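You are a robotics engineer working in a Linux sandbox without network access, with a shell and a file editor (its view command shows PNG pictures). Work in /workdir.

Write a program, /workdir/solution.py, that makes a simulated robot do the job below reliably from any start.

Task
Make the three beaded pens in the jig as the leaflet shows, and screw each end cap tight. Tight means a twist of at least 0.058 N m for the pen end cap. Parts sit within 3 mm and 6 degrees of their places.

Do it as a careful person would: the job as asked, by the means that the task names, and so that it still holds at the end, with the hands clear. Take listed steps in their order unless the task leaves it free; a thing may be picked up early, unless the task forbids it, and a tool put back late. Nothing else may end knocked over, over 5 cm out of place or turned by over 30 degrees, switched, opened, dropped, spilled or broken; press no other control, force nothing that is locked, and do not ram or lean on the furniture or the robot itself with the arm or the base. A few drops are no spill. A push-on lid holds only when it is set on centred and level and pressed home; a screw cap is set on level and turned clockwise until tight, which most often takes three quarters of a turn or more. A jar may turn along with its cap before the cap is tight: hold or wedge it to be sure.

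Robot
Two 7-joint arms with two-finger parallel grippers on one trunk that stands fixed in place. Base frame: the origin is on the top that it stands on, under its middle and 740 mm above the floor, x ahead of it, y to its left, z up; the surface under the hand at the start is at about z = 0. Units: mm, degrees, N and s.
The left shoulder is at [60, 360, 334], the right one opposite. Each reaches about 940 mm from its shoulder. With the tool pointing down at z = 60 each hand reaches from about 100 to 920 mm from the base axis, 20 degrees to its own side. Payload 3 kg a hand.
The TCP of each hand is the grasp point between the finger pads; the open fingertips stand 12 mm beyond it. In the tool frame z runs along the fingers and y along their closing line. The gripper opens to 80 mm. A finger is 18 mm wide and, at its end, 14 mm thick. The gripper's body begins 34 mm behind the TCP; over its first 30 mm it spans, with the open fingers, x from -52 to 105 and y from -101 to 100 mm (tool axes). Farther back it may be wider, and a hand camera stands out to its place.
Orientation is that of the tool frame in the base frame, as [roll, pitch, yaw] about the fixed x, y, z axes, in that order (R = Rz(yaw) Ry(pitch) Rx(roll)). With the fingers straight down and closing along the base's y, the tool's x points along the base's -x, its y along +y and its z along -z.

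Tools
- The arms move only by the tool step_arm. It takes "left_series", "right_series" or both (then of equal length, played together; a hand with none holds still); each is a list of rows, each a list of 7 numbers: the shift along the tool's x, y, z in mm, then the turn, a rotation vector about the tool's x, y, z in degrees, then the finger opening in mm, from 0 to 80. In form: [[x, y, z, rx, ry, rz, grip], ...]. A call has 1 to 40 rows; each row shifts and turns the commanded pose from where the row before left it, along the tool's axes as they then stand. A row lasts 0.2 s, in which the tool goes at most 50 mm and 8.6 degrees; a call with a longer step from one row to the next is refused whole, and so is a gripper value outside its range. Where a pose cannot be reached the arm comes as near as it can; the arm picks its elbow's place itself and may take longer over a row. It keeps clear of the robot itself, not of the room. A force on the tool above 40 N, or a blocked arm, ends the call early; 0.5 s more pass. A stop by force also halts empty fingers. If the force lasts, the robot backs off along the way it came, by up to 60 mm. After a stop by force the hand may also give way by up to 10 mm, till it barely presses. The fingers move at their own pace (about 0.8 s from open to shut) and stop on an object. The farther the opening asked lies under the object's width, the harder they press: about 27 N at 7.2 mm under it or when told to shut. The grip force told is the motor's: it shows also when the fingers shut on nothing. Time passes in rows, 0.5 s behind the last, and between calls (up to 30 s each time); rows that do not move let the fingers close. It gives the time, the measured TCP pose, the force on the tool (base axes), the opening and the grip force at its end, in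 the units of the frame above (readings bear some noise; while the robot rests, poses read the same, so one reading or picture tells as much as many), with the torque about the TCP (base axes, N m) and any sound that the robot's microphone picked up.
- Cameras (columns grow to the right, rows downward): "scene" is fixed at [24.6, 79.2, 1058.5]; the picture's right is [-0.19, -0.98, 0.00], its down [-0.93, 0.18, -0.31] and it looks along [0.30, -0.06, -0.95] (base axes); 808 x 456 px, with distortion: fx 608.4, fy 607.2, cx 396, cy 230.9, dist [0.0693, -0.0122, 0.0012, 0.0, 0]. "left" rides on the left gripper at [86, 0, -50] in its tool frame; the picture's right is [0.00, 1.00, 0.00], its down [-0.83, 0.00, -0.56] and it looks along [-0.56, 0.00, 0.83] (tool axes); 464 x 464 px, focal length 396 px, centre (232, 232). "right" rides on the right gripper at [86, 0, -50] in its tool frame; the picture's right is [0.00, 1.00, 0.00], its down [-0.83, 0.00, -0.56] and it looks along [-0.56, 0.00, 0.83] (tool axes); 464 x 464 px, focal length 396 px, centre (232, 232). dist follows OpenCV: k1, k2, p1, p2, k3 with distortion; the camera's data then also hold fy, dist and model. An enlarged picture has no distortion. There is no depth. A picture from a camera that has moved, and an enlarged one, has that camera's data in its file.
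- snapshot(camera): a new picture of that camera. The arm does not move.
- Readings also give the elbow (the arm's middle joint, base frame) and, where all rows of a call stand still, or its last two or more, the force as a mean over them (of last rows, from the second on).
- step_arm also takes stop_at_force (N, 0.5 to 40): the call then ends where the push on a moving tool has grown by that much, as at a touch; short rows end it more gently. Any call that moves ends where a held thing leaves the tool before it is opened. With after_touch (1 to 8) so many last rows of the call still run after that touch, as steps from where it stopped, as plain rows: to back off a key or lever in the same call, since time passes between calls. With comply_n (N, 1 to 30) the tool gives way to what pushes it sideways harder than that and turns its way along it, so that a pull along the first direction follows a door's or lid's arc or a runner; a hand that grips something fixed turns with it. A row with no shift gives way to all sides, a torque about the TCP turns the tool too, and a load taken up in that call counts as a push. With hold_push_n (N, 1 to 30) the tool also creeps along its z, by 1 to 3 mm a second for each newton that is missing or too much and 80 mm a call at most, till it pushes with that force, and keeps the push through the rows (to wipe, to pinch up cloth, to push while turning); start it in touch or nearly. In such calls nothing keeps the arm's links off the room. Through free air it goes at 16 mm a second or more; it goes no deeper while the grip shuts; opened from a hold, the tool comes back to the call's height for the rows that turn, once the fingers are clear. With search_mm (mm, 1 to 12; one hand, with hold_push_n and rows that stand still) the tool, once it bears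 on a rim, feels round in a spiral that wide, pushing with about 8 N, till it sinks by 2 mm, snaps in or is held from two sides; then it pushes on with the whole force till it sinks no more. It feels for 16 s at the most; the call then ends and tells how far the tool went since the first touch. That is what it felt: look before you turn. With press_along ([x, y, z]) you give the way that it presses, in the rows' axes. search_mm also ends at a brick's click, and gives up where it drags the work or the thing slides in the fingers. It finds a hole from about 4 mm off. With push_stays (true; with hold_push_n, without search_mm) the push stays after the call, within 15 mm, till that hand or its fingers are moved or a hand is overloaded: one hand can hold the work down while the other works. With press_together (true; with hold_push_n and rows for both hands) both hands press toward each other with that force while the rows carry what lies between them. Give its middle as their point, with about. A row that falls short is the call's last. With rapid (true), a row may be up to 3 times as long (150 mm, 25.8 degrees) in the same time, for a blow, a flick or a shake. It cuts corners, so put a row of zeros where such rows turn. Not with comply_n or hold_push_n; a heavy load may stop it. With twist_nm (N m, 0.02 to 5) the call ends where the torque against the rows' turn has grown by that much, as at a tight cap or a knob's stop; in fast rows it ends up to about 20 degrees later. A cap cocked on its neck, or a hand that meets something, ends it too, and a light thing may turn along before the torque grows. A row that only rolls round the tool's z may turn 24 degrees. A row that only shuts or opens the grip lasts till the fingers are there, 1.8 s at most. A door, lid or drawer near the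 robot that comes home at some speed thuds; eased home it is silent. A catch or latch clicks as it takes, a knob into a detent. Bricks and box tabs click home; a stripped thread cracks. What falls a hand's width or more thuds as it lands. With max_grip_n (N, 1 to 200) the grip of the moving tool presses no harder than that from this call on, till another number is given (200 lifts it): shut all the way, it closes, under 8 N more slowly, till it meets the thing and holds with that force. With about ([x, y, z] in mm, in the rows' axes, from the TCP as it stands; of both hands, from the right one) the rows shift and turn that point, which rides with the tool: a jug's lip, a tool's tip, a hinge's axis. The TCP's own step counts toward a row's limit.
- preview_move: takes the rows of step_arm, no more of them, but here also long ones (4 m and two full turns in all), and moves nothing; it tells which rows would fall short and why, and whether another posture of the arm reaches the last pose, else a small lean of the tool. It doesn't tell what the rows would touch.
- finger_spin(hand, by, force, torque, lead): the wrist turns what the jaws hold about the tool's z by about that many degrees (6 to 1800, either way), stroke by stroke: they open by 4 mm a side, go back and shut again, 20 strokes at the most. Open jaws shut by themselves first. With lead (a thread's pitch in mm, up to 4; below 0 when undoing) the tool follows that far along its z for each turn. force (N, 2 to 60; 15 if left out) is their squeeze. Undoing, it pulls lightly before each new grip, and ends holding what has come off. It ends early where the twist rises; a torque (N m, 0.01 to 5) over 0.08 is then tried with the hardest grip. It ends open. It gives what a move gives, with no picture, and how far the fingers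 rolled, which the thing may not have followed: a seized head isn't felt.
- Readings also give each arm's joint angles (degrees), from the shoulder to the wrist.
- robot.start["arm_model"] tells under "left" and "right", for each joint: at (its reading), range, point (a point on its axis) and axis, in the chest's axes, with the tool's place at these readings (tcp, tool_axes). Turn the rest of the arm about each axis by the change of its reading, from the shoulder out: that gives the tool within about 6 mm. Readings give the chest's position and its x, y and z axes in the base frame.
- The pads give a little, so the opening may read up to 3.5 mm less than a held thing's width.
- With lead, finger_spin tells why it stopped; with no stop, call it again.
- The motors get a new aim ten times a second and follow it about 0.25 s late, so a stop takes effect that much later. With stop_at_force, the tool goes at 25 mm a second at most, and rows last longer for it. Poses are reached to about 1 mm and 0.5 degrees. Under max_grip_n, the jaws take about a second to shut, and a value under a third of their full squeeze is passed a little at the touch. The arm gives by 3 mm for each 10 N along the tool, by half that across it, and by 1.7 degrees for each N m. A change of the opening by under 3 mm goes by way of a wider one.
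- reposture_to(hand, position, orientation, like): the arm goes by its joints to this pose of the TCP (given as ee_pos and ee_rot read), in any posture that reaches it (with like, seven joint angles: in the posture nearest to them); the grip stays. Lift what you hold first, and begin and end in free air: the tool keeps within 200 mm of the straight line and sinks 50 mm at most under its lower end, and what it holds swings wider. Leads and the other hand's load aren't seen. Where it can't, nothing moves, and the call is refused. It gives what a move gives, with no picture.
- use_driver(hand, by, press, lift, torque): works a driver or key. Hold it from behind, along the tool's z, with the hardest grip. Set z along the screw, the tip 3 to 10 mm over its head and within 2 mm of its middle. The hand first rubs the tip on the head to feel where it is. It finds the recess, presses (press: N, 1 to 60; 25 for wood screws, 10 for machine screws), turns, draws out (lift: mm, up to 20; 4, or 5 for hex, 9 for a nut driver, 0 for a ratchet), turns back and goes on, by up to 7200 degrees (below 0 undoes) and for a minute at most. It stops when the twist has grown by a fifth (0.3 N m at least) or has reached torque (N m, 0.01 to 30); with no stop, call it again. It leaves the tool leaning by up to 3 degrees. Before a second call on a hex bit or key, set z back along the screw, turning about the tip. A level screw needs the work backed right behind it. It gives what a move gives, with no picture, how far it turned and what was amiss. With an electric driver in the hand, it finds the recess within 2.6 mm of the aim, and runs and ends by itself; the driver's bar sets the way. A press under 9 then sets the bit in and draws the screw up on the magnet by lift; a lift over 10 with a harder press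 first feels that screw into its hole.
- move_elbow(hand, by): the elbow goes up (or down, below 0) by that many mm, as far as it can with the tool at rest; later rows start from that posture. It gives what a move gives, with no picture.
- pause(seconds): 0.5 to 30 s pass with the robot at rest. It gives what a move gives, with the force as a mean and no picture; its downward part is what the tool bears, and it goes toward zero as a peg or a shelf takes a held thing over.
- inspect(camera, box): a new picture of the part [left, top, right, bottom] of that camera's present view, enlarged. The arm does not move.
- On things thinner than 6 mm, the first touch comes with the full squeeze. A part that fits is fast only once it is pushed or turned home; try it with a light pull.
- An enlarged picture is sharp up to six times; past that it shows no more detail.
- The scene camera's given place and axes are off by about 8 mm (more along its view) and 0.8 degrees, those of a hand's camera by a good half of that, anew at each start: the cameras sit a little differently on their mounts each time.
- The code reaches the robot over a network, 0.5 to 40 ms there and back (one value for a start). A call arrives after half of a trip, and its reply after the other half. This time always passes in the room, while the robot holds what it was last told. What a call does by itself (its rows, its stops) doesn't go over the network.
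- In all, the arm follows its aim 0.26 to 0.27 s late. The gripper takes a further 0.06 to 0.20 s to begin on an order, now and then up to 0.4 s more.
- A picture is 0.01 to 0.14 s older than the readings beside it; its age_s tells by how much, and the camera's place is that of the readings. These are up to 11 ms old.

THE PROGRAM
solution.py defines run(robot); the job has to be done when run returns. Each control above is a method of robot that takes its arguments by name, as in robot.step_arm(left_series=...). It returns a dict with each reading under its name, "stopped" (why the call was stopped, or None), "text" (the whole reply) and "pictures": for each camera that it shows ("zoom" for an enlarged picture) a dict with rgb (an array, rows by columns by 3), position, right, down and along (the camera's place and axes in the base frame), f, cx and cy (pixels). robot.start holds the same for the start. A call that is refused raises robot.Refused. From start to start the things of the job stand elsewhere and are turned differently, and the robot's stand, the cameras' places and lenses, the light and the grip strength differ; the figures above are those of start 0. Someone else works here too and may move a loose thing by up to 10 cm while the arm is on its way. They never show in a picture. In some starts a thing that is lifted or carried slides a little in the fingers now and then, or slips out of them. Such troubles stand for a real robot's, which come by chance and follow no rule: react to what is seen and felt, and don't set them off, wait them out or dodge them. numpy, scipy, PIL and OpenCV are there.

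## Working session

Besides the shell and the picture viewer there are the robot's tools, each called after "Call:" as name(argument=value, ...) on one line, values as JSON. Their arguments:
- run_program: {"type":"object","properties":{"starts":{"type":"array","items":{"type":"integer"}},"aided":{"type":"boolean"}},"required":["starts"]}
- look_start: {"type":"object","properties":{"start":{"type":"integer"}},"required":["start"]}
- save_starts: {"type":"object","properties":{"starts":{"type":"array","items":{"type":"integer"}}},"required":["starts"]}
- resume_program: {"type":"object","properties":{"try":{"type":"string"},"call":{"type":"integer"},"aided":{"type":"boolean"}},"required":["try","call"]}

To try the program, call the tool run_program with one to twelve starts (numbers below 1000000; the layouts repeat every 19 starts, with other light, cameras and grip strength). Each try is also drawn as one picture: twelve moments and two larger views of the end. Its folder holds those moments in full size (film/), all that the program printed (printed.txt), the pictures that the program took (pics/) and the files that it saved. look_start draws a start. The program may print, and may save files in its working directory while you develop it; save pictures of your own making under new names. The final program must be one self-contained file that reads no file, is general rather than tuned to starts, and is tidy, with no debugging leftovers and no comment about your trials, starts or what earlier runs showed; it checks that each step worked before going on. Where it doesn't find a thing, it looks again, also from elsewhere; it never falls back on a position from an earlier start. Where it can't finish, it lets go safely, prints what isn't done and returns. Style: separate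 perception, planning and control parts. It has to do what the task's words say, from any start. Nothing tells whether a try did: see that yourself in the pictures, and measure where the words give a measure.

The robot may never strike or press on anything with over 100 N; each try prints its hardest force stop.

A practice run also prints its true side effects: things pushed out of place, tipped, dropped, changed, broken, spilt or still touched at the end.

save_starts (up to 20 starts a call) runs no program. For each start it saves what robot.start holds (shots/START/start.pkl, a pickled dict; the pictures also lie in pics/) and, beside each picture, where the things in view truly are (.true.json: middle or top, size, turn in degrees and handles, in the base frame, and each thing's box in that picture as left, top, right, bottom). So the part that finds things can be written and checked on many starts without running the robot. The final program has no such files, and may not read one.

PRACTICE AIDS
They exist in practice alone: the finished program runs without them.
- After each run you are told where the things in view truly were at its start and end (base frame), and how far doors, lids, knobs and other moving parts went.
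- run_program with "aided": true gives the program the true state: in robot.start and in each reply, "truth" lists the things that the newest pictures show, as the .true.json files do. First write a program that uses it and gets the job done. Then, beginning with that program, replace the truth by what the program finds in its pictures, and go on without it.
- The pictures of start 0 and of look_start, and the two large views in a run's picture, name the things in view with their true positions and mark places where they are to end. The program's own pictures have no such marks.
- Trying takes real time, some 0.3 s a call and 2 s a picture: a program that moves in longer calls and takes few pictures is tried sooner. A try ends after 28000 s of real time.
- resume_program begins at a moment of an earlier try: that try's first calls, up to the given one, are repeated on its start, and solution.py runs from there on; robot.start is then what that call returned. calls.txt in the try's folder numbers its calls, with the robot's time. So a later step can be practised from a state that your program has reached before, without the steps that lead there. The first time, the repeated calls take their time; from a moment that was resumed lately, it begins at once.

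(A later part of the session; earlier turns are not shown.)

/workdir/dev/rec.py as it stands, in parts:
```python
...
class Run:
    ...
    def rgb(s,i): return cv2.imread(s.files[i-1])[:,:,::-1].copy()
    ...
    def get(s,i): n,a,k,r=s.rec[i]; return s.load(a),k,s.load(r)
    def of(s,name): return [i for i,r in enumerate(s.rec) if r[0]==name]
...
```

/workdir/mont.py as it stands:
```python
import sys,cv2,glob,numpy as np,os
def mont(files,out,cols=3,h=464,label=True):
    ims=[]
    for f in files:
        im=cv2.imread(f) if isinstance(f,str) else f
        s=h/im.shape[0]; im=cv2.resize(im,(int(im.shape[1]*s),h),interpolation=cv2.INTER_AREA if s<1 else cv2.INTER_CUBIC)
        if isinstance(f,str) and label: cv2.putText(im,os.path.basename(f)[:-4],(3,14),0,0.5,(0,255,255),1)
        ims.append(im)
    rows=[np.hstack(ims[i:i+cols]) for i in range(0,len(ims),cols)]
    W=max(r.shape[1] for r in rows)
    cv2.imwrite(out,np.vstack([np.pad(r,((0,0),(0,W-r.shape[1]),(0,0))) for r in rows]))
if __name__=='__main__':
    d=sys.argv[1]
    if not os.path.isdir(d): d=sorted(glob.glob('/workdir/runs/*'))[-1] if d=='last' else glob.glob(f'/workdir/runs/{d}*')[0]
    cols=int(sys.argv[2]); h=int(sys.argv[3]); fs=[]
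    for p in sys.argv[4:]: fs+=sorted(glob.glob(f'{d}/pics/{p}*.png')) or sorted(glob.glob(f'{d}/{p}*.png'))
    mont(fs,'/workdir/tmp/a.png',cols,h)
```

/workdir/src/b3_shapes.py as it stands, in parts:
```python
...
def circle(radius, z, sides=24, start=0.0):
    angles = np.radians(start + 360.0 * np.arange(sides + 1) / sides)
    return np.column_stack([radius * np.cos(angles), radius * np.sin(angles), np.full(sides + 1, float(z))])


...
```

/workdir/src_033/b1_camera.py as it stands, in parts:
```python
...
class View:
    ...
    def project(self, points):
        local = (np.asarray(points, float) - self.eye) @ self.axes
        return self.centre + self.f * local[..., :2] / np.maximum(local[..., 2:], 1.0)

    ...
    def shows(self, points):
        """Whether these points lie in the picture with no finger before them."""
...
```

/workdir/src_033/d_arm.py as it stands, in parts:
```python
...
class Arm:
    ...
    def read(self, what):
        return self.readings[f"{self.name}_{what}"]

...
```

```bash
cd /workdir && ls dev; ls -t dev/xp*.py | head -2 | while read f; do echo "--- $f"; cat $f; done; cat runs/032_start108/printed.txt | head -60; ls runs/034_start116/pics | wc -l
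```

```text
an.py
ba.py
ba2.py
base.py
by.py
cal.py
col.py
col2.py
d1.py
d2.py
ds.py
e1.py
e10.py
e11.py
e2.py
e3.py
e4.py
e5.py
e6.py
e7.py
e8.py
e9.py
ed.py
f1.py
f2.py
f3.py
f4.py
f5.py
fb0.py
fb1.py
fb2.py
fb3.py
fit1.py
hook.py
k1.py
k2.py
k3.py
kin.py
lib.py
mkparts.py
ml.py
ml1.py
p1.py
p2.py
p3.py
parts_view.py
rc1.py
rc2.py
rec.py
rel.py
rel2.py
rel3.py
rel4.py
s1.py
t1.py
tune.py
tw.py
x0.py
xp1.py
xp2.py
xp3.py
xp4.py
--- dev/xp4.py
def run(robot):
    cell = Cell(robot); out = open('map.txt', 'w', buffering=1)
    for arm in cell.arms: arm.move([arm.aim.at_height(400.0)])
    for arm in cell.arms: cell.park(arm)
    n = int(round(robot.start['time'])) if False else 0
    empty = Scene([]); empty.obstacles = lambda but=None: []; empty.slabs = lambda: []
    feet = Scene([]); feet.obstacles = lambda but=None: cell.scene.fixed; feet.slabs = lambda: []
    for place in PLACES:
        for arm in cell.arms:
            k = arm.kinematics; print('place', place, arm.name, file=out)
            yaws = sorted(k.yaws(np.array([*place, 0.0]), np.arange(-180, 180, 15.0)))
            print('     ' + ' '.join('%4d' % y for y in yaws), file=out)
            for tilt in (-32, -24, -12, 0, 12, 24, 35, 45, 50):
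                row = []
                for yaw in yaws:
                    pose = Pose.putting([0, 0, 3], np.array([*place, 13.0]), yaw, tilt)
                    ok, a, j = k.solve([pose]); gap = clearances(feet, [pose], 19, None, None, j)[1][0]
                    crowd = max(*k.crowding(pose), *k.crowding(pose.raised(25)))
                    if not ok[0] or gap < -45 or crowd > 45: row.append('   .'); continue
                    mid = Pose(k.shoulder * [1, 1, 0] + 430 * heading(k.azimuth(pose.p)) + 300 * UP, yaw, tilt)
                    low = k.eased(pose.raised(90))
                    way = sweep(k, arm.aim, mid)[1:] + [k.eased(mid.toward(low, s)) for s in np.linspace(0, 1, 6)[1:]] + [pose.raised(25)]
                    way = [*way[:-1:1 + len(way) // 38], way[-1], pose]
                    text = robot.preview_move(**{f"{arm.name}_series": arm.rows(way, 19.0)})['text']
                    last = f'row {len(way)}' in text
                    mark = 'Y' if 'fall short' not in text else ('b' if "robot's body" in text else 'o' if 'other arm' in text else 'x') + ('' if last else '~')
                    row.append('%4s' % (mark + ('*' if gap > 0.8 and crowd <= 0 else '')))
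                    print(place, arm.name, yaw, tilt, round(gap), np.round(k.crowding(pose)), text[:400].replace('\n', ' '), file=_D['log'])
                print('%4d ' % tilt + ' '.join(row), file=out)
PLACES = ((126, -254), (103, -226), (192, -374), (150, 256))
--- dev/xp3.py
def _xrun(robot):
    cell = Cell(robot); assembly = Assembly(cell); scene = cell.scene
    cell.survey()
    rng = np.random.default_rng(int(abs(scene.jig.p[0]) * 1000))
    pens = sorted(scene.pens, key=lambda pen: BARREL.colours.index(pen.colour))
    for arm in cell.arms[::-1]: cell.calibrate_near(arm)
    assembly.make_room(sum(LEAFLET_STEPS, ()))
    shares = [rng.uniform(0.3, 0.8), rng.uniform(0.8, 1.1), rng.uniform(0.0, 0.3)]; rng.shuffle(shares)
    for k, pen in enumerate(pens):
        try:
            part = cell.find(BARREL, pen.colour, pen)
            grasp = assembly.take(part, pen, []); arm = grasp.arm
            at = part.p + shares[k] * (scene.socket(pen) - part.p) + rng.normal(0, 8, 3)
            cell.travel(arm, Pose(np.append(at[:2], rng.uniform(180, 250)), arm.aim.yaw, rng.choice([0, 0, 20])))
            arm.release(20.0); arm.call('pause', seconds=2.0); cell.lost_at = arm.p
            _say('XP DROP', at)
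        except Setback as s: _say('XP', s); assembly.recover()
        ok = assembly.fit(pen, BARREL, pen.colour)
        _say('XP RESULT', pen.colour, ok)
    for arm in cell.arms: cell.park(arm)
_run = _xrun
1130
```

```bash
cd /workdir && python3 - <<'EOF'
exec(open('/workdir/dev/rec.py').read())
r=Run('034_start116')
P=np.array([149,346,7.])
ims=[]
for i in r.of('find_small_parts')[1:]:
    a,k,res=r.get(i)
    for v in a[1]:
        if v.shows(P):
            seen=any('orange' in t['name'] for t in v.truth)
            print(i, v.eye.round(), v.project(P).round(), seen)
            if len(ims)<8:
                im=v.rgb[:,:,::-1].copy(); q=v.project(P); cv2.circle(im,(int(q[0]),int(q[1])),25,(0,0,255),2); ims.append(cv2.resize(im,(464,464),interpolation=cv2.INTER_AREA))
while len(ims)%4: ims.append(ims[0]*0)
cv2.imwrite('/workdir/tmp/foot.png',np.vstack([np.hstack(ims[i:i+4]) for i in range(0,len(ims),4)]))
EOF
```

```text
75 [256. 318. 394.] [446. 440.] True
75 [245. 291. 405.] [501. 251.] True
75 [163. 230. 404.] [694. 441.] True
77 [260. 500. 406.] [457.  81.] True
77 [227. 252. 407.] [576. 250.] True
78 [106. 161. 406.] [824. 412.] True
80 [296. 454. 407.] [568. 116.] True
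80 [261. 205. 406.] [636. 156.] True
81 [112. 553. 402.] [ 30. 527.] True
81 [143. 113. 403.] [910. 468.] True
83 [226. 541. 402.] [352.  44.] True
83 [192. 293. 404.] [522. 339.] True
84 [ 72. 203. 402.] [762. 392.] True
```

View /workdir/tmp/foot.png

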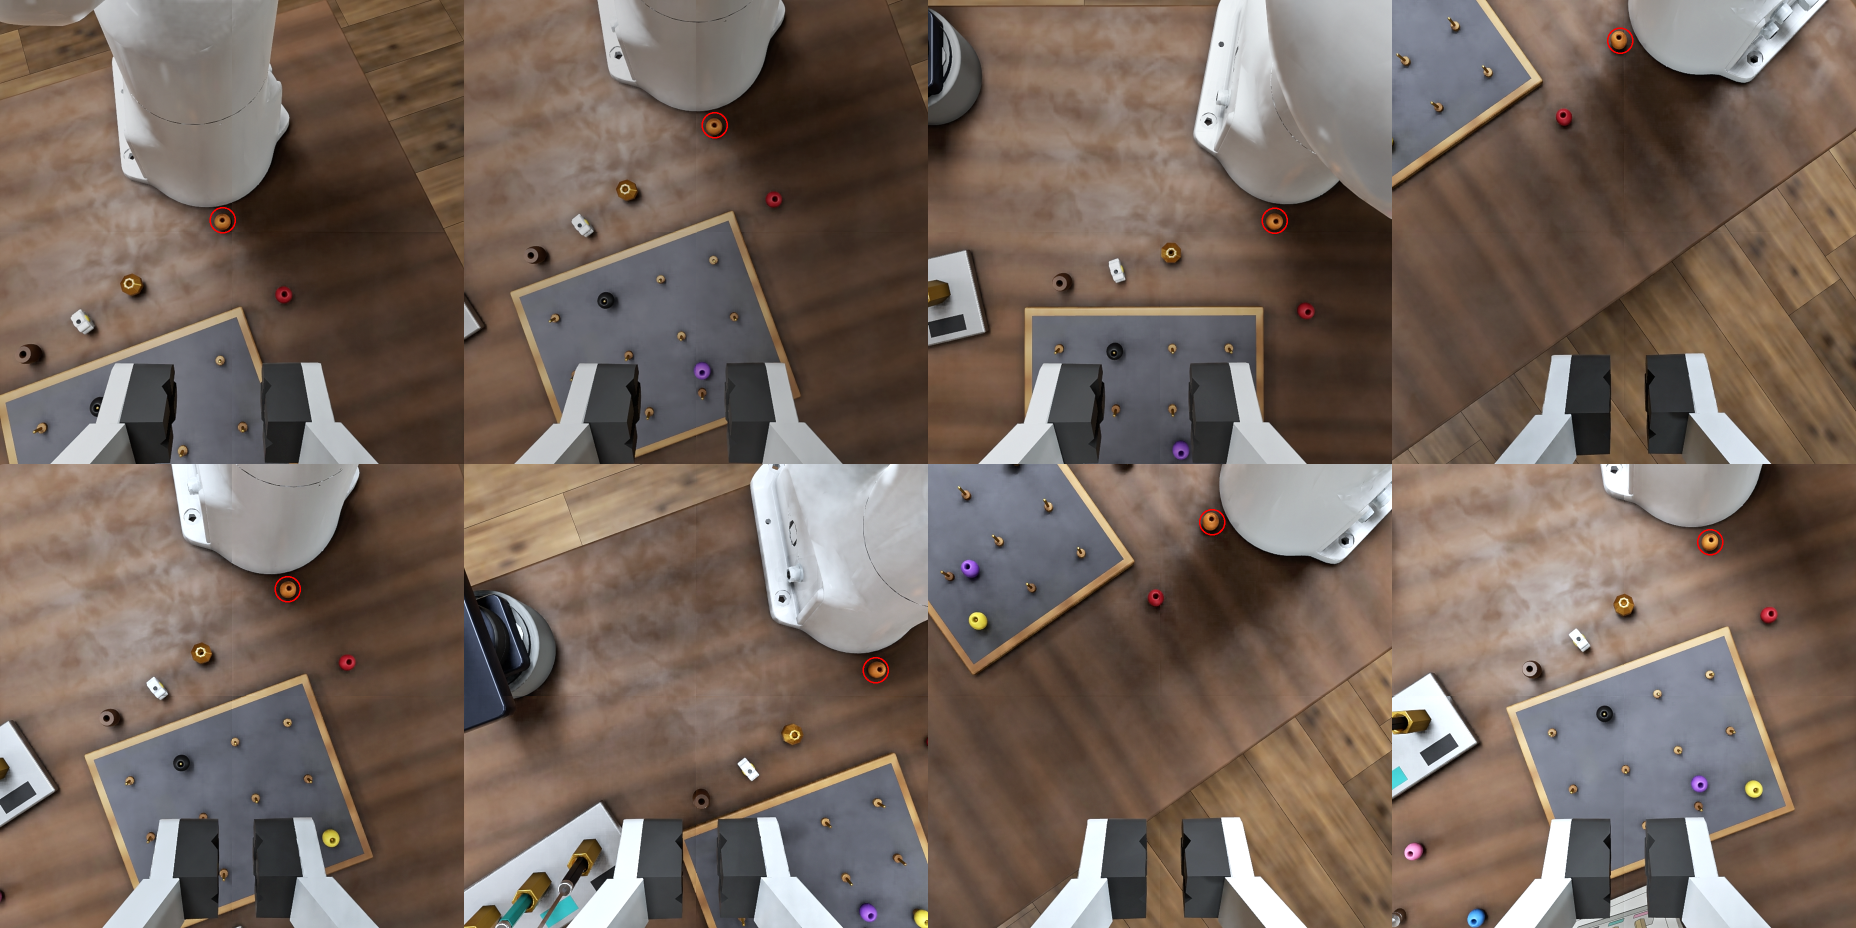

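```bash
cd /workdir && cat runs/032_start108/map.txt
```

```text
place (126, -254) left
     -270 -255 -240 -225 -210 -195 -180 -165 -150 -135 -120 -105  -90  -75  -60  -45  -30  -15    0   15
 -32    .    .    .    .    .    .   b~   b~   b~  b~*   b*   b~   x~    .    .    .    .    .    .    .
 -24    .    .    .    .    .    .   b~   b~   b~   b~   b~   b~   b~    .    .    .    .    .    .    .
 -12    .    .    .    .    .    .    .   b~   b~   b~   b~   b~   b~   b~    .    .    .    .    .    .
   0    .   o~    .    .    .    .    .   o~   o~   o~   o~   o~   o~   o~    .    .    .    .    .   o~
  12    .   b~    .    .    .    .    .    .    .    .    .    .    .    .    .    .    .    .    .   b~
  24   b~    .    .    .    .    .    .    .    .    .    .    .    .    .    .    .    .    .   b~   b~
  35   x~    .    .    .    .    .    .    .    .    .    .    .    .    .    .    .    .    .   o~   b~
  45    .    .    .    .    .    .    .    .    .    .    .    .    .    .    .    .    .    .   b~   b~
  50    .    .    .    .    .    .    .    .    .    .    .    .    .    .    .    .    .   b~   b~   b~
place (126, -254) right
      -45  -30  -15    0   15   30   45   60   75   90  105  120  135  150  165  180  195  210  225  240  255
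 -32    .    .    .    .    .    .    .    .    .    .    .    .    .    .    .    .    .    .    .    .    .
 -24    .    .    .    .    .    .    .    .    .    .    .    .    .    .    .    .    .    .    .    .    .
 -12    .    .    .    .    .    .    .    .    .    .    .    .    .    .    .    .    .    .    .    .    .
   0    .    .    .    .    .    .    .    .    .    .    .    .    .    .    .    .    .    .    .    .    .
  12    .    .    .    .    .    .    .    .    .    .    .    .    .    .    .    .    .    .    .    .    .
  24    .    .    .    .    .    .    .    .    .    .    .    .    .    .    .    .    .    .    .    .    .
  35    .    .    .    .    .   b~   b~   b~   b~   b~    .    .    .    .    .    .    .    .    .    .    .
  45    .    .    .   b~   b~   b~   b~   b~   b~   b~   b~   b~    .    .    .    .    .    .    .    .    .
  50    .    .   b~   b~   b~   b~   b~    b   b~   b~   b~   b~    .    .    .    .    .    .    .    .    .
place (103, -226) left
     -270 -255 -240 -225 -210 -195 -180 -165 -150 -135 -120 -105  -90  -75  -60  -45  -30  -15    0   15
 -32    .    .    .    .    .    .   b~   b~   b~    Y    Y    Y    .    .    .    .    .    .    .    .
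 -24    .    .    .    .    .    .    .   o~   b~    Y    Y    Y    .    .    .    .    .    .    .    .
 -12    .    .    .    .    .    .    .   b~   b~   b~   b~    .    .    .    .    .    .    .    .    .
   0    .    .    .    .    .    .    .    .    .    .    .    .    .    .    .    .    .    .    .    .
  12    .    .    .    .    .    .    .    .    .    .    .    .    .    .    .    .    .    .    .   b~
  24    .    .    .    .    .    .    .    .    .    .    .    .    .    .    .    .    .    .    .   b~
  35    .    .    .    .    .    .    .    .    .    .    .    .    .    .    .    .    .    .   o~   b~
  45    .    .    .    .    .    .    .    .    .    .    .    .    .    .    .    .    .    .   b~   b~
  50    .    .    .    .    .    .    .    .    .    .    .    .    .    .    .    .    .    .   b~   b~
place (103, -226) right
      -30  -15    0   15   30   45   60   75   90  105  120  135  150  165  180  195  210  225  240  255  270
 -32    .    .    .    .    .    .    .    .    .    .    .    .    .    .    .    .    .    .    .   x~   b~
 -24    .    .    .    .    .    .    .    .    .    .    .    .    .    .    .    .    .    .    .    .    .
 -12    .    .    .    .    .    .    .    .    .    .    .    .    .    .    .    .    .    .    .    .    .
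   0    .    .    .    .    .    .    .    .    .    .    .    .    .    .    .    .    .    .    .    .    .
  12    .    .    .    .    .    .    .    .    .    .    .    .    .    .    .    .    .    .    .    .    .
  24    .    .    .    .    .    .    .    .    .    .    .    .    .    .    .    .    .    .    .    .    .
  35    .    .    .    .   b~   b~   b~   b~   b~   b~   b~    .    .    .    .    .    .    .    .    .    .
  45    .    .   b~   b~  b~*   Y*    Y    Y    Y    Y   b~   b~   b~    .    .    .    .    .    .    .    .
  50    .    .   b~   b~  b~*   Y*   Y*   Y*    Y    Y   b~   b~   b~    .    .    .    .    .    .    .    .
place (192, -374) left
     -270 -255 -240 -225 -210 -195 -180 -165 -150 -135 -120 -105  -90  -75  -60  -45  -30  -15    0   15
 -32    .    .    .    .    .    .   Y*   Y*  o~*   o~   o~    .    .    .    .    .    .    .    .    .
 -24    .    .    .    .    .   o~   o~   o~  o~*   b~    .    .    .    .    .    .    .    .    .    .
 -12    .    .   o~   o~   o~   o~   o~   o~   b~   b~    .    .    .    .    .    .    .    .    .    .
   0    .    .    .   o~   o~   o~   o~   o~   o~   o~    .    .    .    .    .   o~    .    .    .    .
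  12    .    .    .    .    .    .    .    .    .    .    .    .    .    .   o~   o~    .    .    .    .
  24    .    .    .    .    .    .    .    .    .    .    .    .    .    .    .    .    .    .    .   o~
  35    .    .    .    .    .    .    .    .    .    .    .    .    .    .    .    .    .    .   o~   o~
  45    .    .    .    .    .    .    .    .    .    .    .    .    .    .    .    .    .    .   b~   b~
  50    .    .    .    .    .    .    .    .    .    .    .    .    .    .    .    .    .    .    .   Y*
place (192, -374) right
     -105  -90  -75  -60  -45  -30  -15    0   15   30   45   60   75   90  105  120  135  150  165  180
 -32    .    .    .    .    .    .    .    .    .    .    .    .    .    .    .    .    .    .    .   b~
 -24    .    .    .    .    .    .    .    .    .    .    .    .    .    .    .    .    .    .    .    .
 -12    .    .    .    .    .    .    .    .    .    .    .    .    .    .    .    .    .    .    .    .
   0    .    .    .    .    .    .    .    .    .    .    .    .    .    .    .    .    .    .    .    .
  12    .    .    .    .    .    .    .    .    .    .    .    .    .    .    .    .    .    .    .    .
  24    .    .    .    .    .    .    .    .    .    .    .    .    .    .    .    .    .    .    .    .
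  35    .    .    .    .   b~   b~   b~   b~   b~   b~    .    .    .    .    .    .    .    .    .    .
  45    .    .   x~   b~   b~   b~   b~   b~   b~   b~   b~   b~    .    .    .    .    .    .    .    .
  50    .    .   b~   b~  b~*   Y*   Y*   Y*   Y*  b~*   b~   b~    .    .    .    .    .    .    .    .
place (150, 256) left
     -240 -225 -210 -195 -180 -165 -150 -135 -120 -105  -90  -75  -60  -45  -30  -15    0   15   30   45
 -32   b~    .    .    .    .    .    .    .    .    .    .    .    .    .    .    .    .    .    .    .
 -24    .    .    .    .    .    .    .    .    .    .    .    .    .    .    .    .    .    .    .    .
 -12    .    .    .    .    .    .    .    .    .    .    .    .    .    .    .    .    .    .    .    .
   0    .    .    .    .    .    .    .    .    .    .    .    .    .    .    .    .    .    .    .    .
  12    .    .    .    .    .    .    .    .    .    .    .    .    .    .    .    .    .    .    .    .
  24    .    .    .    .    .    .    .    .    .    .    .    .    .    .    .    .    .    .    .    .
  35    .    .    .    .    .    .    .    .    .    .   b~   b~   b~   b~   b~   b~   b~    .    .    .
  45    .    .    .    .    .    .    .    .   b~   b~   b~   b~   b~    Y   b~   b~   b~   b~    .    .
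  50    .    .    .    .    .    .    .    .   b~   b~  b~*   Y*   Y*   Y*   Y*  b~*  b~*   b~    .    .
place (150, 256) right
      -15    0   15   30   45   60   75   90  105  120  135  150  165  180  195  210  225  240  255  270
 -32    .    .    .    .    .    .    .   b~   Y*   Y*   Y*   Y*  b~*   o~   b~    .    .    .    .    .
 -24    .    .    .    .    .    .   b~   b~   b~   Y*   Y*  b~*  b~*   b~   b~    .    .    .    .    .
 -12    .    .    .    .    .    .   b~   b~   b~   b~   b~   b~   b~   b~    .    .    .    .    .    .
   0   b~   b~    .    .    .    .    .   o~   o~   o~   o~   b~   o~   b~    .    .    .    .    .   b~
  12   b~   b~    .    .    .    .    .    .    .    .    .    .    .    .    .    .    .    .   b~   b~
  24   b~   b~   b~    .    .    .    .    .    .    .    .    .    .    .    .    .    .    .   b~   b~
  35   b~   b~   b~    .    .    .    .    .    .    .    .    .    .    .    .    .    .    .    .   x~
  45   b~   b~   b~    .    .    .    .    .    .    .    .    .    .    .    .    .    .    .    .    .
  50  b~*  b~*   b~    .    .    .    .    .    .    .    .    .    .    .    .    .    .    .    .    .
```

```bash
cd /workdir; ls; ls runs | tail -20; wc -l src/*.py; cat build.py
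```

```text
build.py
dev
lg.sh
mont.py
pics
runs
shots
solution.py
src
src_016
src_019
src_026
src_028
src_029
src_031
src_032
src_033
start0
tmp
033_start109
033_start110
033_start113
033_start124
033_start126
033_start127
033_start130
033_start131
034_start114
034_start115
034_start116
034_start117
034_start118
034_start119
034_start120
034_start121
034_start122
034_start123
034_start125
034_start128
   112 src/a_head.py
   142 src/b1_camera.py
   223 src/b2_fit.py
   181 src/b3_shapes.py
   281 src/b4_scene.py
   311 src/b5_survey.py
   418 src/c_plan.py
   222 src/d_arm.py
   302 src/e_cell.py
   377 src/f_job.py
  2569 total
"""python3 build.py [dev]  -> solution.py"""
import glob,sys
s=''.join(open(f).read() for f in sorted(glob.glob('/workdir/src/*.py')))
for extra in sys.argv[1:]: s+='\n\n'+open(f'/workdir/dev/{extra}.py').read()
compile(s,'solution.py','exec'); open('/workdir/solution.py','w').write(s); print(len(s.splitlines()),'lines')
```

```bash
cd /workdir; cp -r src src_034; python3 build.py; grep -n -i -E "truth|aided|open\(|pickle|debug|trial|start[0-9]|imwrite|\.save\(|TODO" solution.py; cat src/a_head.py src/e_cell.py
```

```text
2569 lines
885:    def is_open(self, place):
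2036:            return scene.is_open(place) and all(np.linalg.norm((place - other)[:2]) > 9 for other in known)
"""Makes three beaded pens in their jig and screws their end caps tight.

Units are mm, degrees, N and s; places are given in the robot's base frame.
The file has four parts: perception, planning, control and the job itself.
"""
from contextlib import suppress
from dataclasses import dataclass, field, replace
from heapq import merge
from itertools import islice, product

import cv2
import numpy as np
from scipy import fft, ndimage, optimize
from scipy.spatial.transform import Rotation

UP = np.array([0.0, 0.0, 1.0])
CAMERA_AT = np.array([86.0, 0.0, -50.0])            # hand camera, tool frame; its axes are right, down, along
CAMERA_AXES = np.array([[0.0, -0.8269, -0.5623], [1.0, 0.0, 0.0], [0.0, -0.5623, 0.8269]])
CAMERA_DOWN_TILT = 34.0                             # the tool's tilt that makes it look straight down


class Setback(Exception):
    """A step did not work; it can be tried again."""


class OutOfReach(Setback):
    """The arm could not go all the way that it was told."""


def unit(v):
    v = np.asarray(v, float)
    return v / np.sqrt((v * v).sum(-1, keepdims=True) + 1e-24)


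def cross(a, b):
    a, b = np.asarray(a), np.asarray(b)
    return a[..., [1, 2, 0]] * b[..., [2, 0, 1]] - a[..., [2, 0, 1]] * b[..., [1, 2, 0]]


def wrap(angle, period=360.0):
    return (angle + period / 2) % period - period / 2


def heading(yaw):
    angle = np.radians(yaw)
    return np.stack([np.cos(angle), np.sin(angle), 0.0 * angle], -1)


def bearing(v):
    return float(np.degrees(np.arctan2(v[1], v[0])))


def turn(rotvec):
    return Rotation.from_rotvec(rotvec, degrees=True).as_matrix()


def rotvec_of(matrix):
    return Rotation.from_matrix(matrix).as_rotvec(degrees=True)


def angle_between(a, b):
    return float(np.degrees(np.arccos(np.clip(unit(a) @ unit(b), -1.0, 1.0))))


def turn_onto(a, b):
    """The least turn that takes one direction to another."""
    return turn(angle_between(a, b) * unit(cross(a, b)))


def tool_axes(yaw, tilt):
    """Tool frame with a level closing line. At tilt 0 the fingers point down and the
    camera looks toward the yaw; a positive tilt raises the camera."""
    ahead, across = heading(yaw), heading(np.add(yaw, 90))
    c, s = np.cos(np.radians(tilt))[..., None], np.sin(np.radians(tilt))[..., None]
    return np.stack([s * UP - c * ahead, across, -c * UP - s * ahead], -1)


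@dataclass(frozen=True)
class Pose:
    """A tool pose. The yaw is not wrapped, so that it also tells the way round."""
    p: np.ndarray
    yaw: float
    tilt: float = 0.0

    @property
    def R(self):
        return tool_axes(self.yaw, self.tilt)

    def shifted(self, shift):
        return replace(self, p=self.p + shift)

    def raised(self, dz):
        return self.shifted(dz * UP)

    def at_height(self, z):
        return self.raised(z - self.p[2])

    def toward(self, other, share):
        return Pose(self.p + share * (other.p - self.p), self.yaw + share * (other.yaw - self.yaw),
                    self.tilt + share * (other.tilt - self.tilt))

    def near(self, other):
        return np.linalg.norm(self.p - other.p) < 30 and abs(self.yaw - other.yaw) < 12 and abs(self.tilt - other.tilt) < 4

    @staticmethod
    def putting(point, place, yaw, tilt):
        """The pose that puts a point of the tool frame at a place."""
        return Pose(place - tool_axes(yaw, tilt) @ point, yaw, tilt)

    @staticmethod
    def looking_at(place, yaw, tilt, distance):
        return Pose.putting(CAMERA_AT + distance * CAMERA_AXES[:, 2], np.asarray(place, float), yaw, tilt)


class Cell:
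    """Both arms and what is known of the scene: takes the arms about and has them look."""
    SURVEY = (((260, 500, 0), 55, 34, 400), ((450, 420, 0), -10, 34, 400), ((230, 250, 0), -20, 34, 400),     # place, yaw, tilt
              ((430, 170, 0), 30, 34, 400), ((480, 60, 40), -70, 0, 400), ((250, 30, 0), -70, 34, 400),       # and distance,
              ((480, 0, 40), 0, -15, 380), ((480, 40, 40), 45, 5, 400))                                       # for the left arm
    OUTSKIRTS = ((680, 200, 0), (660, 480, 0), (330, 640, 0), (80, 600, 0), (110, 160, 0))
    CLOSE_UPS = ((330, 0, -110), (150, 25, -30), (50, 0, 55), (150, -20, 115), (50, 0, -70), (260, 0, 70))    # depth, tilt, yaw

    def __init__(self, robot):
        readings = dict(robot.start)
        self.arms = [Arm(robot, name, readings) for name in ("left", "right")]
        feet = [Column(arm.kinematics.shoulder, 400.0, 103.0) for arm in self.arms]
        self.scene = Scene(feet + [Column(np.array([4.0, 0.0]), 400.0, 70.0)])
        self.blanks, self.lost_at = [], None        # where a close look showed nothing, and where a part went missing

    def go(self, arm, goal, opening, then=()):
        """Takes an arm by a free way to a pose from which it can go on to others. Returns whether there was one."""
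        for _ in range(2):
            ways = carrying_routes(self.scene, arm.kinematics, arm.aim, goal, max(opening, arm.width), arm.load)
            legs = next((legs for legs in ways if arm.can_follow(sum(legs, []), then)), None)
            if not legs:
                break
            with suppress(OutOfReach):
                arm.move(*legs, opening=opening)
                return not then or arm.can_follow(then)
        return False

    def park(self, arm):
        """Takes an arm out of the other's way and puts its elbow up."""
        rest = Pose(np.array([500.0, 590.0 * arm.side, 450.0]), 10.0 * arm.side)
        if np.linalg.norm(arm.p - rest.p) < 20:
            return
        for height in (200.0, 290.0, 380.0):
            if self.go(arm, rest, arm.opening):
                break
            with suppress(OutOfReach):
                arm.move([arm.kinematics.eased(arm.aim.at_height(z)) for z in np.linspace(arm.p[2], max(arm.p[2], height), 9)[1:]])
        if arm.p[2] < 280:
            raise Setback(f"the {arm.name} arm finds no way up")
        if arm.swivelled or np.linalg.norm(arm.p - rest.p) > 20:
            arm.straighten(rest)

    def travel(self, arm, goal, opening=None, then=()):
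        self.park(self.other(arm))
        return self.go(arm, goal, arm.opening if opening is None else opening, then)

    def other(self, arm):
        return self.arms[arm is self.arms[0]]

    def visit(self, arm, options):
        """Goes to the first of the options that it can get to."""
        return any(self.travel(arm, option.pose) for option in distinct(options, 12))

    def arms_for(self, place):
        return sorted(self.arms, key=lambda arm: abs(arm.kinematics.radius(place) - 490))

    def look(self, arm, places, depths, count, reach, views=(), but=None, along=None):
        """Close views from several sides, aimed at the first of some places."""
        views = list(views)
        for _ in range(count):
            eyes = [view.eye for view in views]
            if self.visit(arm, viewpoints(self.scene, arm.kinematics, places[0], depths, arm.aim.yaw, arm.width, arm.load,
                                          eyes, but, along=along)):
                views.append(arm.close_view(*places, reach=reach))
        return views

    def look_down(self, arm, places):
        return [arm.fine_views()[1] for place in places
                if self.visit(arm, overviews(self.scene, arm.kinematics, place, 400.0, arm.aim.yaw, arm.width, arm.load))]

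    def sweep_table(self, shift):
        """Views of the whole table: all of them, and those from straight above once more, finer."""
        views, fine = [], []
        for arm in self.arms:
            self.park(arm)
        for arm in self.arms:
            for place, yaw, tilt, distance in self.SURVEY:
                pose = Pose.looking_at(np.add(place, shift) * [1, arm.side, 1], yaw * arm.side, tilt, distance)
                if self.travel(arm, pose):
                    whole, *finer = arm.fine_views() if tilt == CAMERA_DOWN_TILT else [arm.view()]
                    views.append(whole)
                    fine += finer
        return views, fine

    def survey(self):
        """Calibrates the cameras and finds the furniture and the parts."""
        scene, views, fine = self.scene, [], []
        for arm in self.arms:
            arm.move([arm.aim.at_height(max(arm.p[2], 400.0))])
        for shift in ((0, 0, 0), (30, -40, 0), (-25, 35, 0)):
            views, fine = (old + new for old, new in zip((views, fine), self.sweep_table(shift)))
            spots = calibrate([arm.camera for arm in self.arms], views)
            for view in fine:
                view.place()
            scene.peg_board, scene.barrel_board, scene.jig = find_flat(FLATS, [view for view in views if view.axes[2, 2] < -0.95])
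            scene.leaflet = find_leaflet(spots, [view for view in views if abs(view.eye[1]) < 300])
            if scene.leaflet and min(fit.support for fit in scene.flats) > 0.35:
                scene.pens = read_labels(scene.jig, fine)
                scene.parts = find_barrels(fine, scene.holes()[:len(HOLDERS_AT)])
                scene.parts += find_small_parts(scene, fine, scene.is_open, 28)
                return
        raise Setback("the jig, the boards and the leaflet were not all found")

    def sight_sockets(self, arm):
        """Close views of the jig's sockets from all round, each with the socket's place and pixel.
        There are none if the jig is not where it was."""
        scene, sightings = self.scene, []
        sockets = [scene.socket(pen) for pen in scene.pens]
        for depth, tilt, yaw in self.CLOSE_UPS:
            yaw = arm.kinematics.middle_yaw(sockets[1]) + arm.kinematics.sense * yaw
            options = viewpoints(scene, arm.kinematics, sockets[1], (depth, depth + 60), yaw, arm.width, None, [], lean=tilt)
            if self.visit(arm, options):
                views = [(arm.close_view(place - 10 * UP, reach=32.0), place) for place in filter(arm.faces, sockets)]
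                fits = [measure_socket([view], place, scene.jig.R) for view, place in views]
                if len(fits) > 1 and max(fit.support for fit in fits) < 0.2:
                    return []
                sightings += [(view, place, view.project(fit.p)) for (view, place), fit in zip(views, fits) if fit.support > 0.35]
        return sightings

    def calibrate_near(self, arm):
        """Refines an arm's camera on the jig's sockets."""
        for _ in range(3):
            sightings = self.sight_sockets(arm)
            if len(sightings) >= 8 and calibrate_near(arm.camera, sightings, self.scene.socket(self.scene.pens[1])):
                return
            self.refind(arm, JIG)
        raise Setback("the jig's sockets are not seen")

    def refind(self, arm, model):
        """Looks for a flat thing that may have been moved."""
        old = self.scene.flats[FLATS.index(model)]
        arm.rise(max(0.0, 200.0 - arm.p[2]))
        views = self.look_down(arm, old.p + np.array([[0, 60, 0], [0, -60, 0]]))
        for new in find_flat([model], views) if views else []:
            if new.support > 0.3 and np.linalg.norm(new.p - old.p) < 150:
                self.scene.shift(FLATS.index(model), new)

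    def rescan(self, views, kind, colour, most):
        """Adds what these views show beside what is known: barrels or small parts, whichever is missed."""
        scene = self.scene

        def is_new(place):
            known = [part.p for part in scene.parts] + self.blanks
            return scene.is_open(place) and all(np.linalg.norm((place - other)[:2]) > 9 for other in known)

        if kind is BARREL:
            scene.parts += [part for part in find_barrels(views, scene.holes()) if is_new(part.p) and part.support > 0.3]
            barrels = [part for part in scene.parts if part.kind is BARREL] + [pen.barrel for pen in scene.pens if pen.barrel]
            scene.parts += find_fallen(views, colour, [barrel.p for barrel in barrels])
        else:
            scene.parts += [part for part in find_small_parts(scene, views, is_new, most) if is_new(part.p)]

    def look_round(self, place):
        """Views round a place where a part went missing; what it lay on may have been moved."""
        arm = self.arms_for(place)[0]
        views = self.look_down(arm, place * [1, 1, 0] + np.array([[-30, 60, 0], [50, 0, 0], [-30, -60, 0]]))
        for model, fit in zip(FLATS, self.scene.flats):
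            if views and is_gone(model, fit, views):
                self.refind(arm, model)
        return views

    def searches(self, kind, colour):
        """Looks further each time that it is asked: where a part was lost, more closely at what it
        may be taken for, all over the table and along its edges."""
        for shift in (None, (0, 0, 0), (35, -45, 0), (-35, 45, 0)):
            if shift:
                fine = self.sweep_table(shift)[1]
                self.scene.parts = [part for part in self.scene.parts if part.sure]
                self.rescan(fine, kind, colour, 40)
                self.blanks = []
                yield
            for _ in range(2):
                if self.lost_at is not None:
                    place, self.lost_at = self.lost_at, None
                    self.rescan(self.look_round(place), kind, colour, 10)
                    yield
            for part in self.scene.lookalikes(kind, colour)[:4]:
                self.examine(self.arms_for(part.p)[0], part)
                yield
            for arm in self.arms if shift else ():
                self.rescan(self.look_down(arm, np.add(self.OUTSKIRTS, shift) * [1, arm.side, 1]), kind, colour, 15)
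                yield

    def look_at_part(self, arms, part, count, views=(), along=None):
        """Adds so many close views of a loose part, by the first arm that can."""
        if part.sunk:
            places, depths, reach = [part.tip, part.tip - 75 * UP], (45, 90), 14.0
        else:
            places, depths, reach = [part.p, *part.ends][:1 + 2 * (part.kind is BARREL)], (110, 180, 260), 26.0
        wanted = len(views) + count
        for arm in arms:
            views = self.look(arm, places, depths, wanted - len(views), reach, views, part, along)
        return views

    def examine_barrel(self, arms, part):
        views = self.look_at_part(arms, part, 2 if part.sunk else 3)
        if views and part.sunk:
            foot, _, depth = min(self.scene.holes(), key=lambda hole: np.linalg.norm(hole[0] - part.p))
            seen = measure_barrel(views, foot, bearing(part.R[:, 0]), depth)
            return seen if seen.support > 0.3 else None
        colour = min(BARREL.colours, key=lambda name: colour_misfit(part.hsv, name))
        seen = views and [measure_fallen(views, [(part.p, part.R)]), *find_fallen(views, colour, [])]
        seen = [one for one in seen if one.support > 0.3 and np.linalg.norm(one.p - part.p) < 60]
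        return max(seen, key=lambda one: one.support, default=None)

    def examine_small_part(self, arms, part):
        views = self.look_at_part(arms, part, 2)
        seen = views and measure_part(part, views)
        if views and (not seen or seen.lean > 0 or seen.support < 0.55):
            views = self.look_at_part(arms, part, 1, views)
            seen = measure_part(seen or part, views)
        for _ in range(3 if seen and seen.kind is DAISY else 0):
            seen, clear = find_hole(seen, views)
            if clear:
                break
            views = self.look_at_part(arms, part, 1, views, seen.axis)
        return seen or None

    def examine(self, arm, part):
        """Looks closely at a part and notes what is really there."""
        scene = self.scene
        if arm.swivelled:
            self.park(arm)
        seen = (self.examine_barrel if part.kind is BARREL else self.examine_small_part)((arm, self.other(arm)), part)
        scene.parts = [other for other in scene.parts if other is not part
                       and not (seen and np.linalg.norm((other.p - seen.p)[:2]) < 9)] + ([seen] if seen else [])
        if seen:
            seen.examined = True
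        else:
            self.blanks.append(part.p)
            self.lost_at = part.p if part.sure else self.lost_at
        return seen

    def find(self, kind, colour, pen, choice):
        """A loose part of that kind and colour for a pen, looked at closely. Of several it takes the
        easiest to grip, or as a later choice another."""
        searches = self.searches(kind, colour)
        for _ in range(50):
            candidates = self.scene.candidates(kind, colour)
            if candidates:
                candidates = [part for part in candidates if part.sure] or candidates[:1]
                best = {part: next(self.grasps(part, pen), None) for part in candidates}
                part = sorted(best, key=lambda part: best[part].cost if best[part] else np.inf)[choice % len(best)]
                seen = self.examine(best[part].arm if best[part] else self.arms_for(part.p)[0], part)
                if seen in self.scene.candidates(kind, colour):
                    return seen
            elif next(searches, True):
                break
        return None

    def grasps(self, part, pen):
        """Both arms' grasps that lead on to the pen, if one is given, or bring the part to a better place; the best first."""
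        def of(arm, how):
            leads_on = {}
            far = abs(arm.kinematics.radius(part.p) - 490) / 150 + 0.7 * (arm.p[2] > 400)
            for option in islice(grasps(self.scene, arm.kinematics, part, *how), 300):
                load = option.load
                key = (*np.round(np.divide(upright_tilts(load), 6)), round(abs(load.R[1, 0])), round(load.p @ load.axis / 15))
                if pen and option.direct and key not in leads_on:
                    leads_on[key] = any(placings(self.scene, arm.kinematics, load, option.opening, pen, option.pose.yaw, part))
                if not option.direct or leads_on.get(key):
                    yield replace(option, cost=option.cost + far, arm=arm)

        for how in (COARSE, FINE):
            yield from merge(*(of(arm, how) for arm in self.arms), key=lambda option: option.cost)

    def measure_pen(self, arm, pen):
        """Looks at where a pen's rod stands."""
        for _ in range(2):
            foot = self.scene.socket(pen) * [1, 1, 0] + PLATE_TOP * UP
            views = self.look(arm, foot + np.outer([2 * BARREL_HALF, 48], UP), (45, 90), 2, 12.0)
            yaw = bearing((pen.barrel.R @ [1, 0, 0]) if pen.barrel else self.scene.jig.R[:, 1])
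            barrel = views and measure_barrel(views, foot, yaw, SOCKET_TOP - PLATE_TOP, pen.beaded, CAP in pen.stack)
            if barrel and barrel.support > 0.25:
                pen.barrel = barrel
                return views
            self.refind(arm, JIG)
        raise Setback(f"the {pen.colour} barrel is not seen in its socket")

    def measure_seat(self, arm, pen, kind, below, turns, highest):
        """Looks at how a part sits on a pen, on top of so many others."""
        seat, views = pen.seat(kind, below), []
        place = pen.barrel.p + seat * pen.barrel.axis
        for _ in range(3):
            views = self.look(arm, [place, place + 6 * UP], (75, 110, 150), 1 + (len(turns) > 5), 24.0, views)
            fit = views and measure_seat(kind, pen.barrel, seat, views, turns, highest)
            if fit and fit.support > (0.25 if kind is DAISY else 0.4):
                return replace(fit, p=fit.p - place)
        return None

    def measure_mouth(self, arm, pen):
        """Looks at where a pen's socket is."""
        for _ in range(2):
            socket = self.scene.socket(pen)
            views = self.look(arm, [socket, socket - 20 * UP], (190, 260), 2, 28.0)
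            fit = views and measure_socket(views, socket, self.scene.jig.R)
            if fit and fit.support > 0.35:
                return fit.p
            self.refind(arm, JIG)
        raise Setback(f"the {pen.colour} socket is not seen")
```

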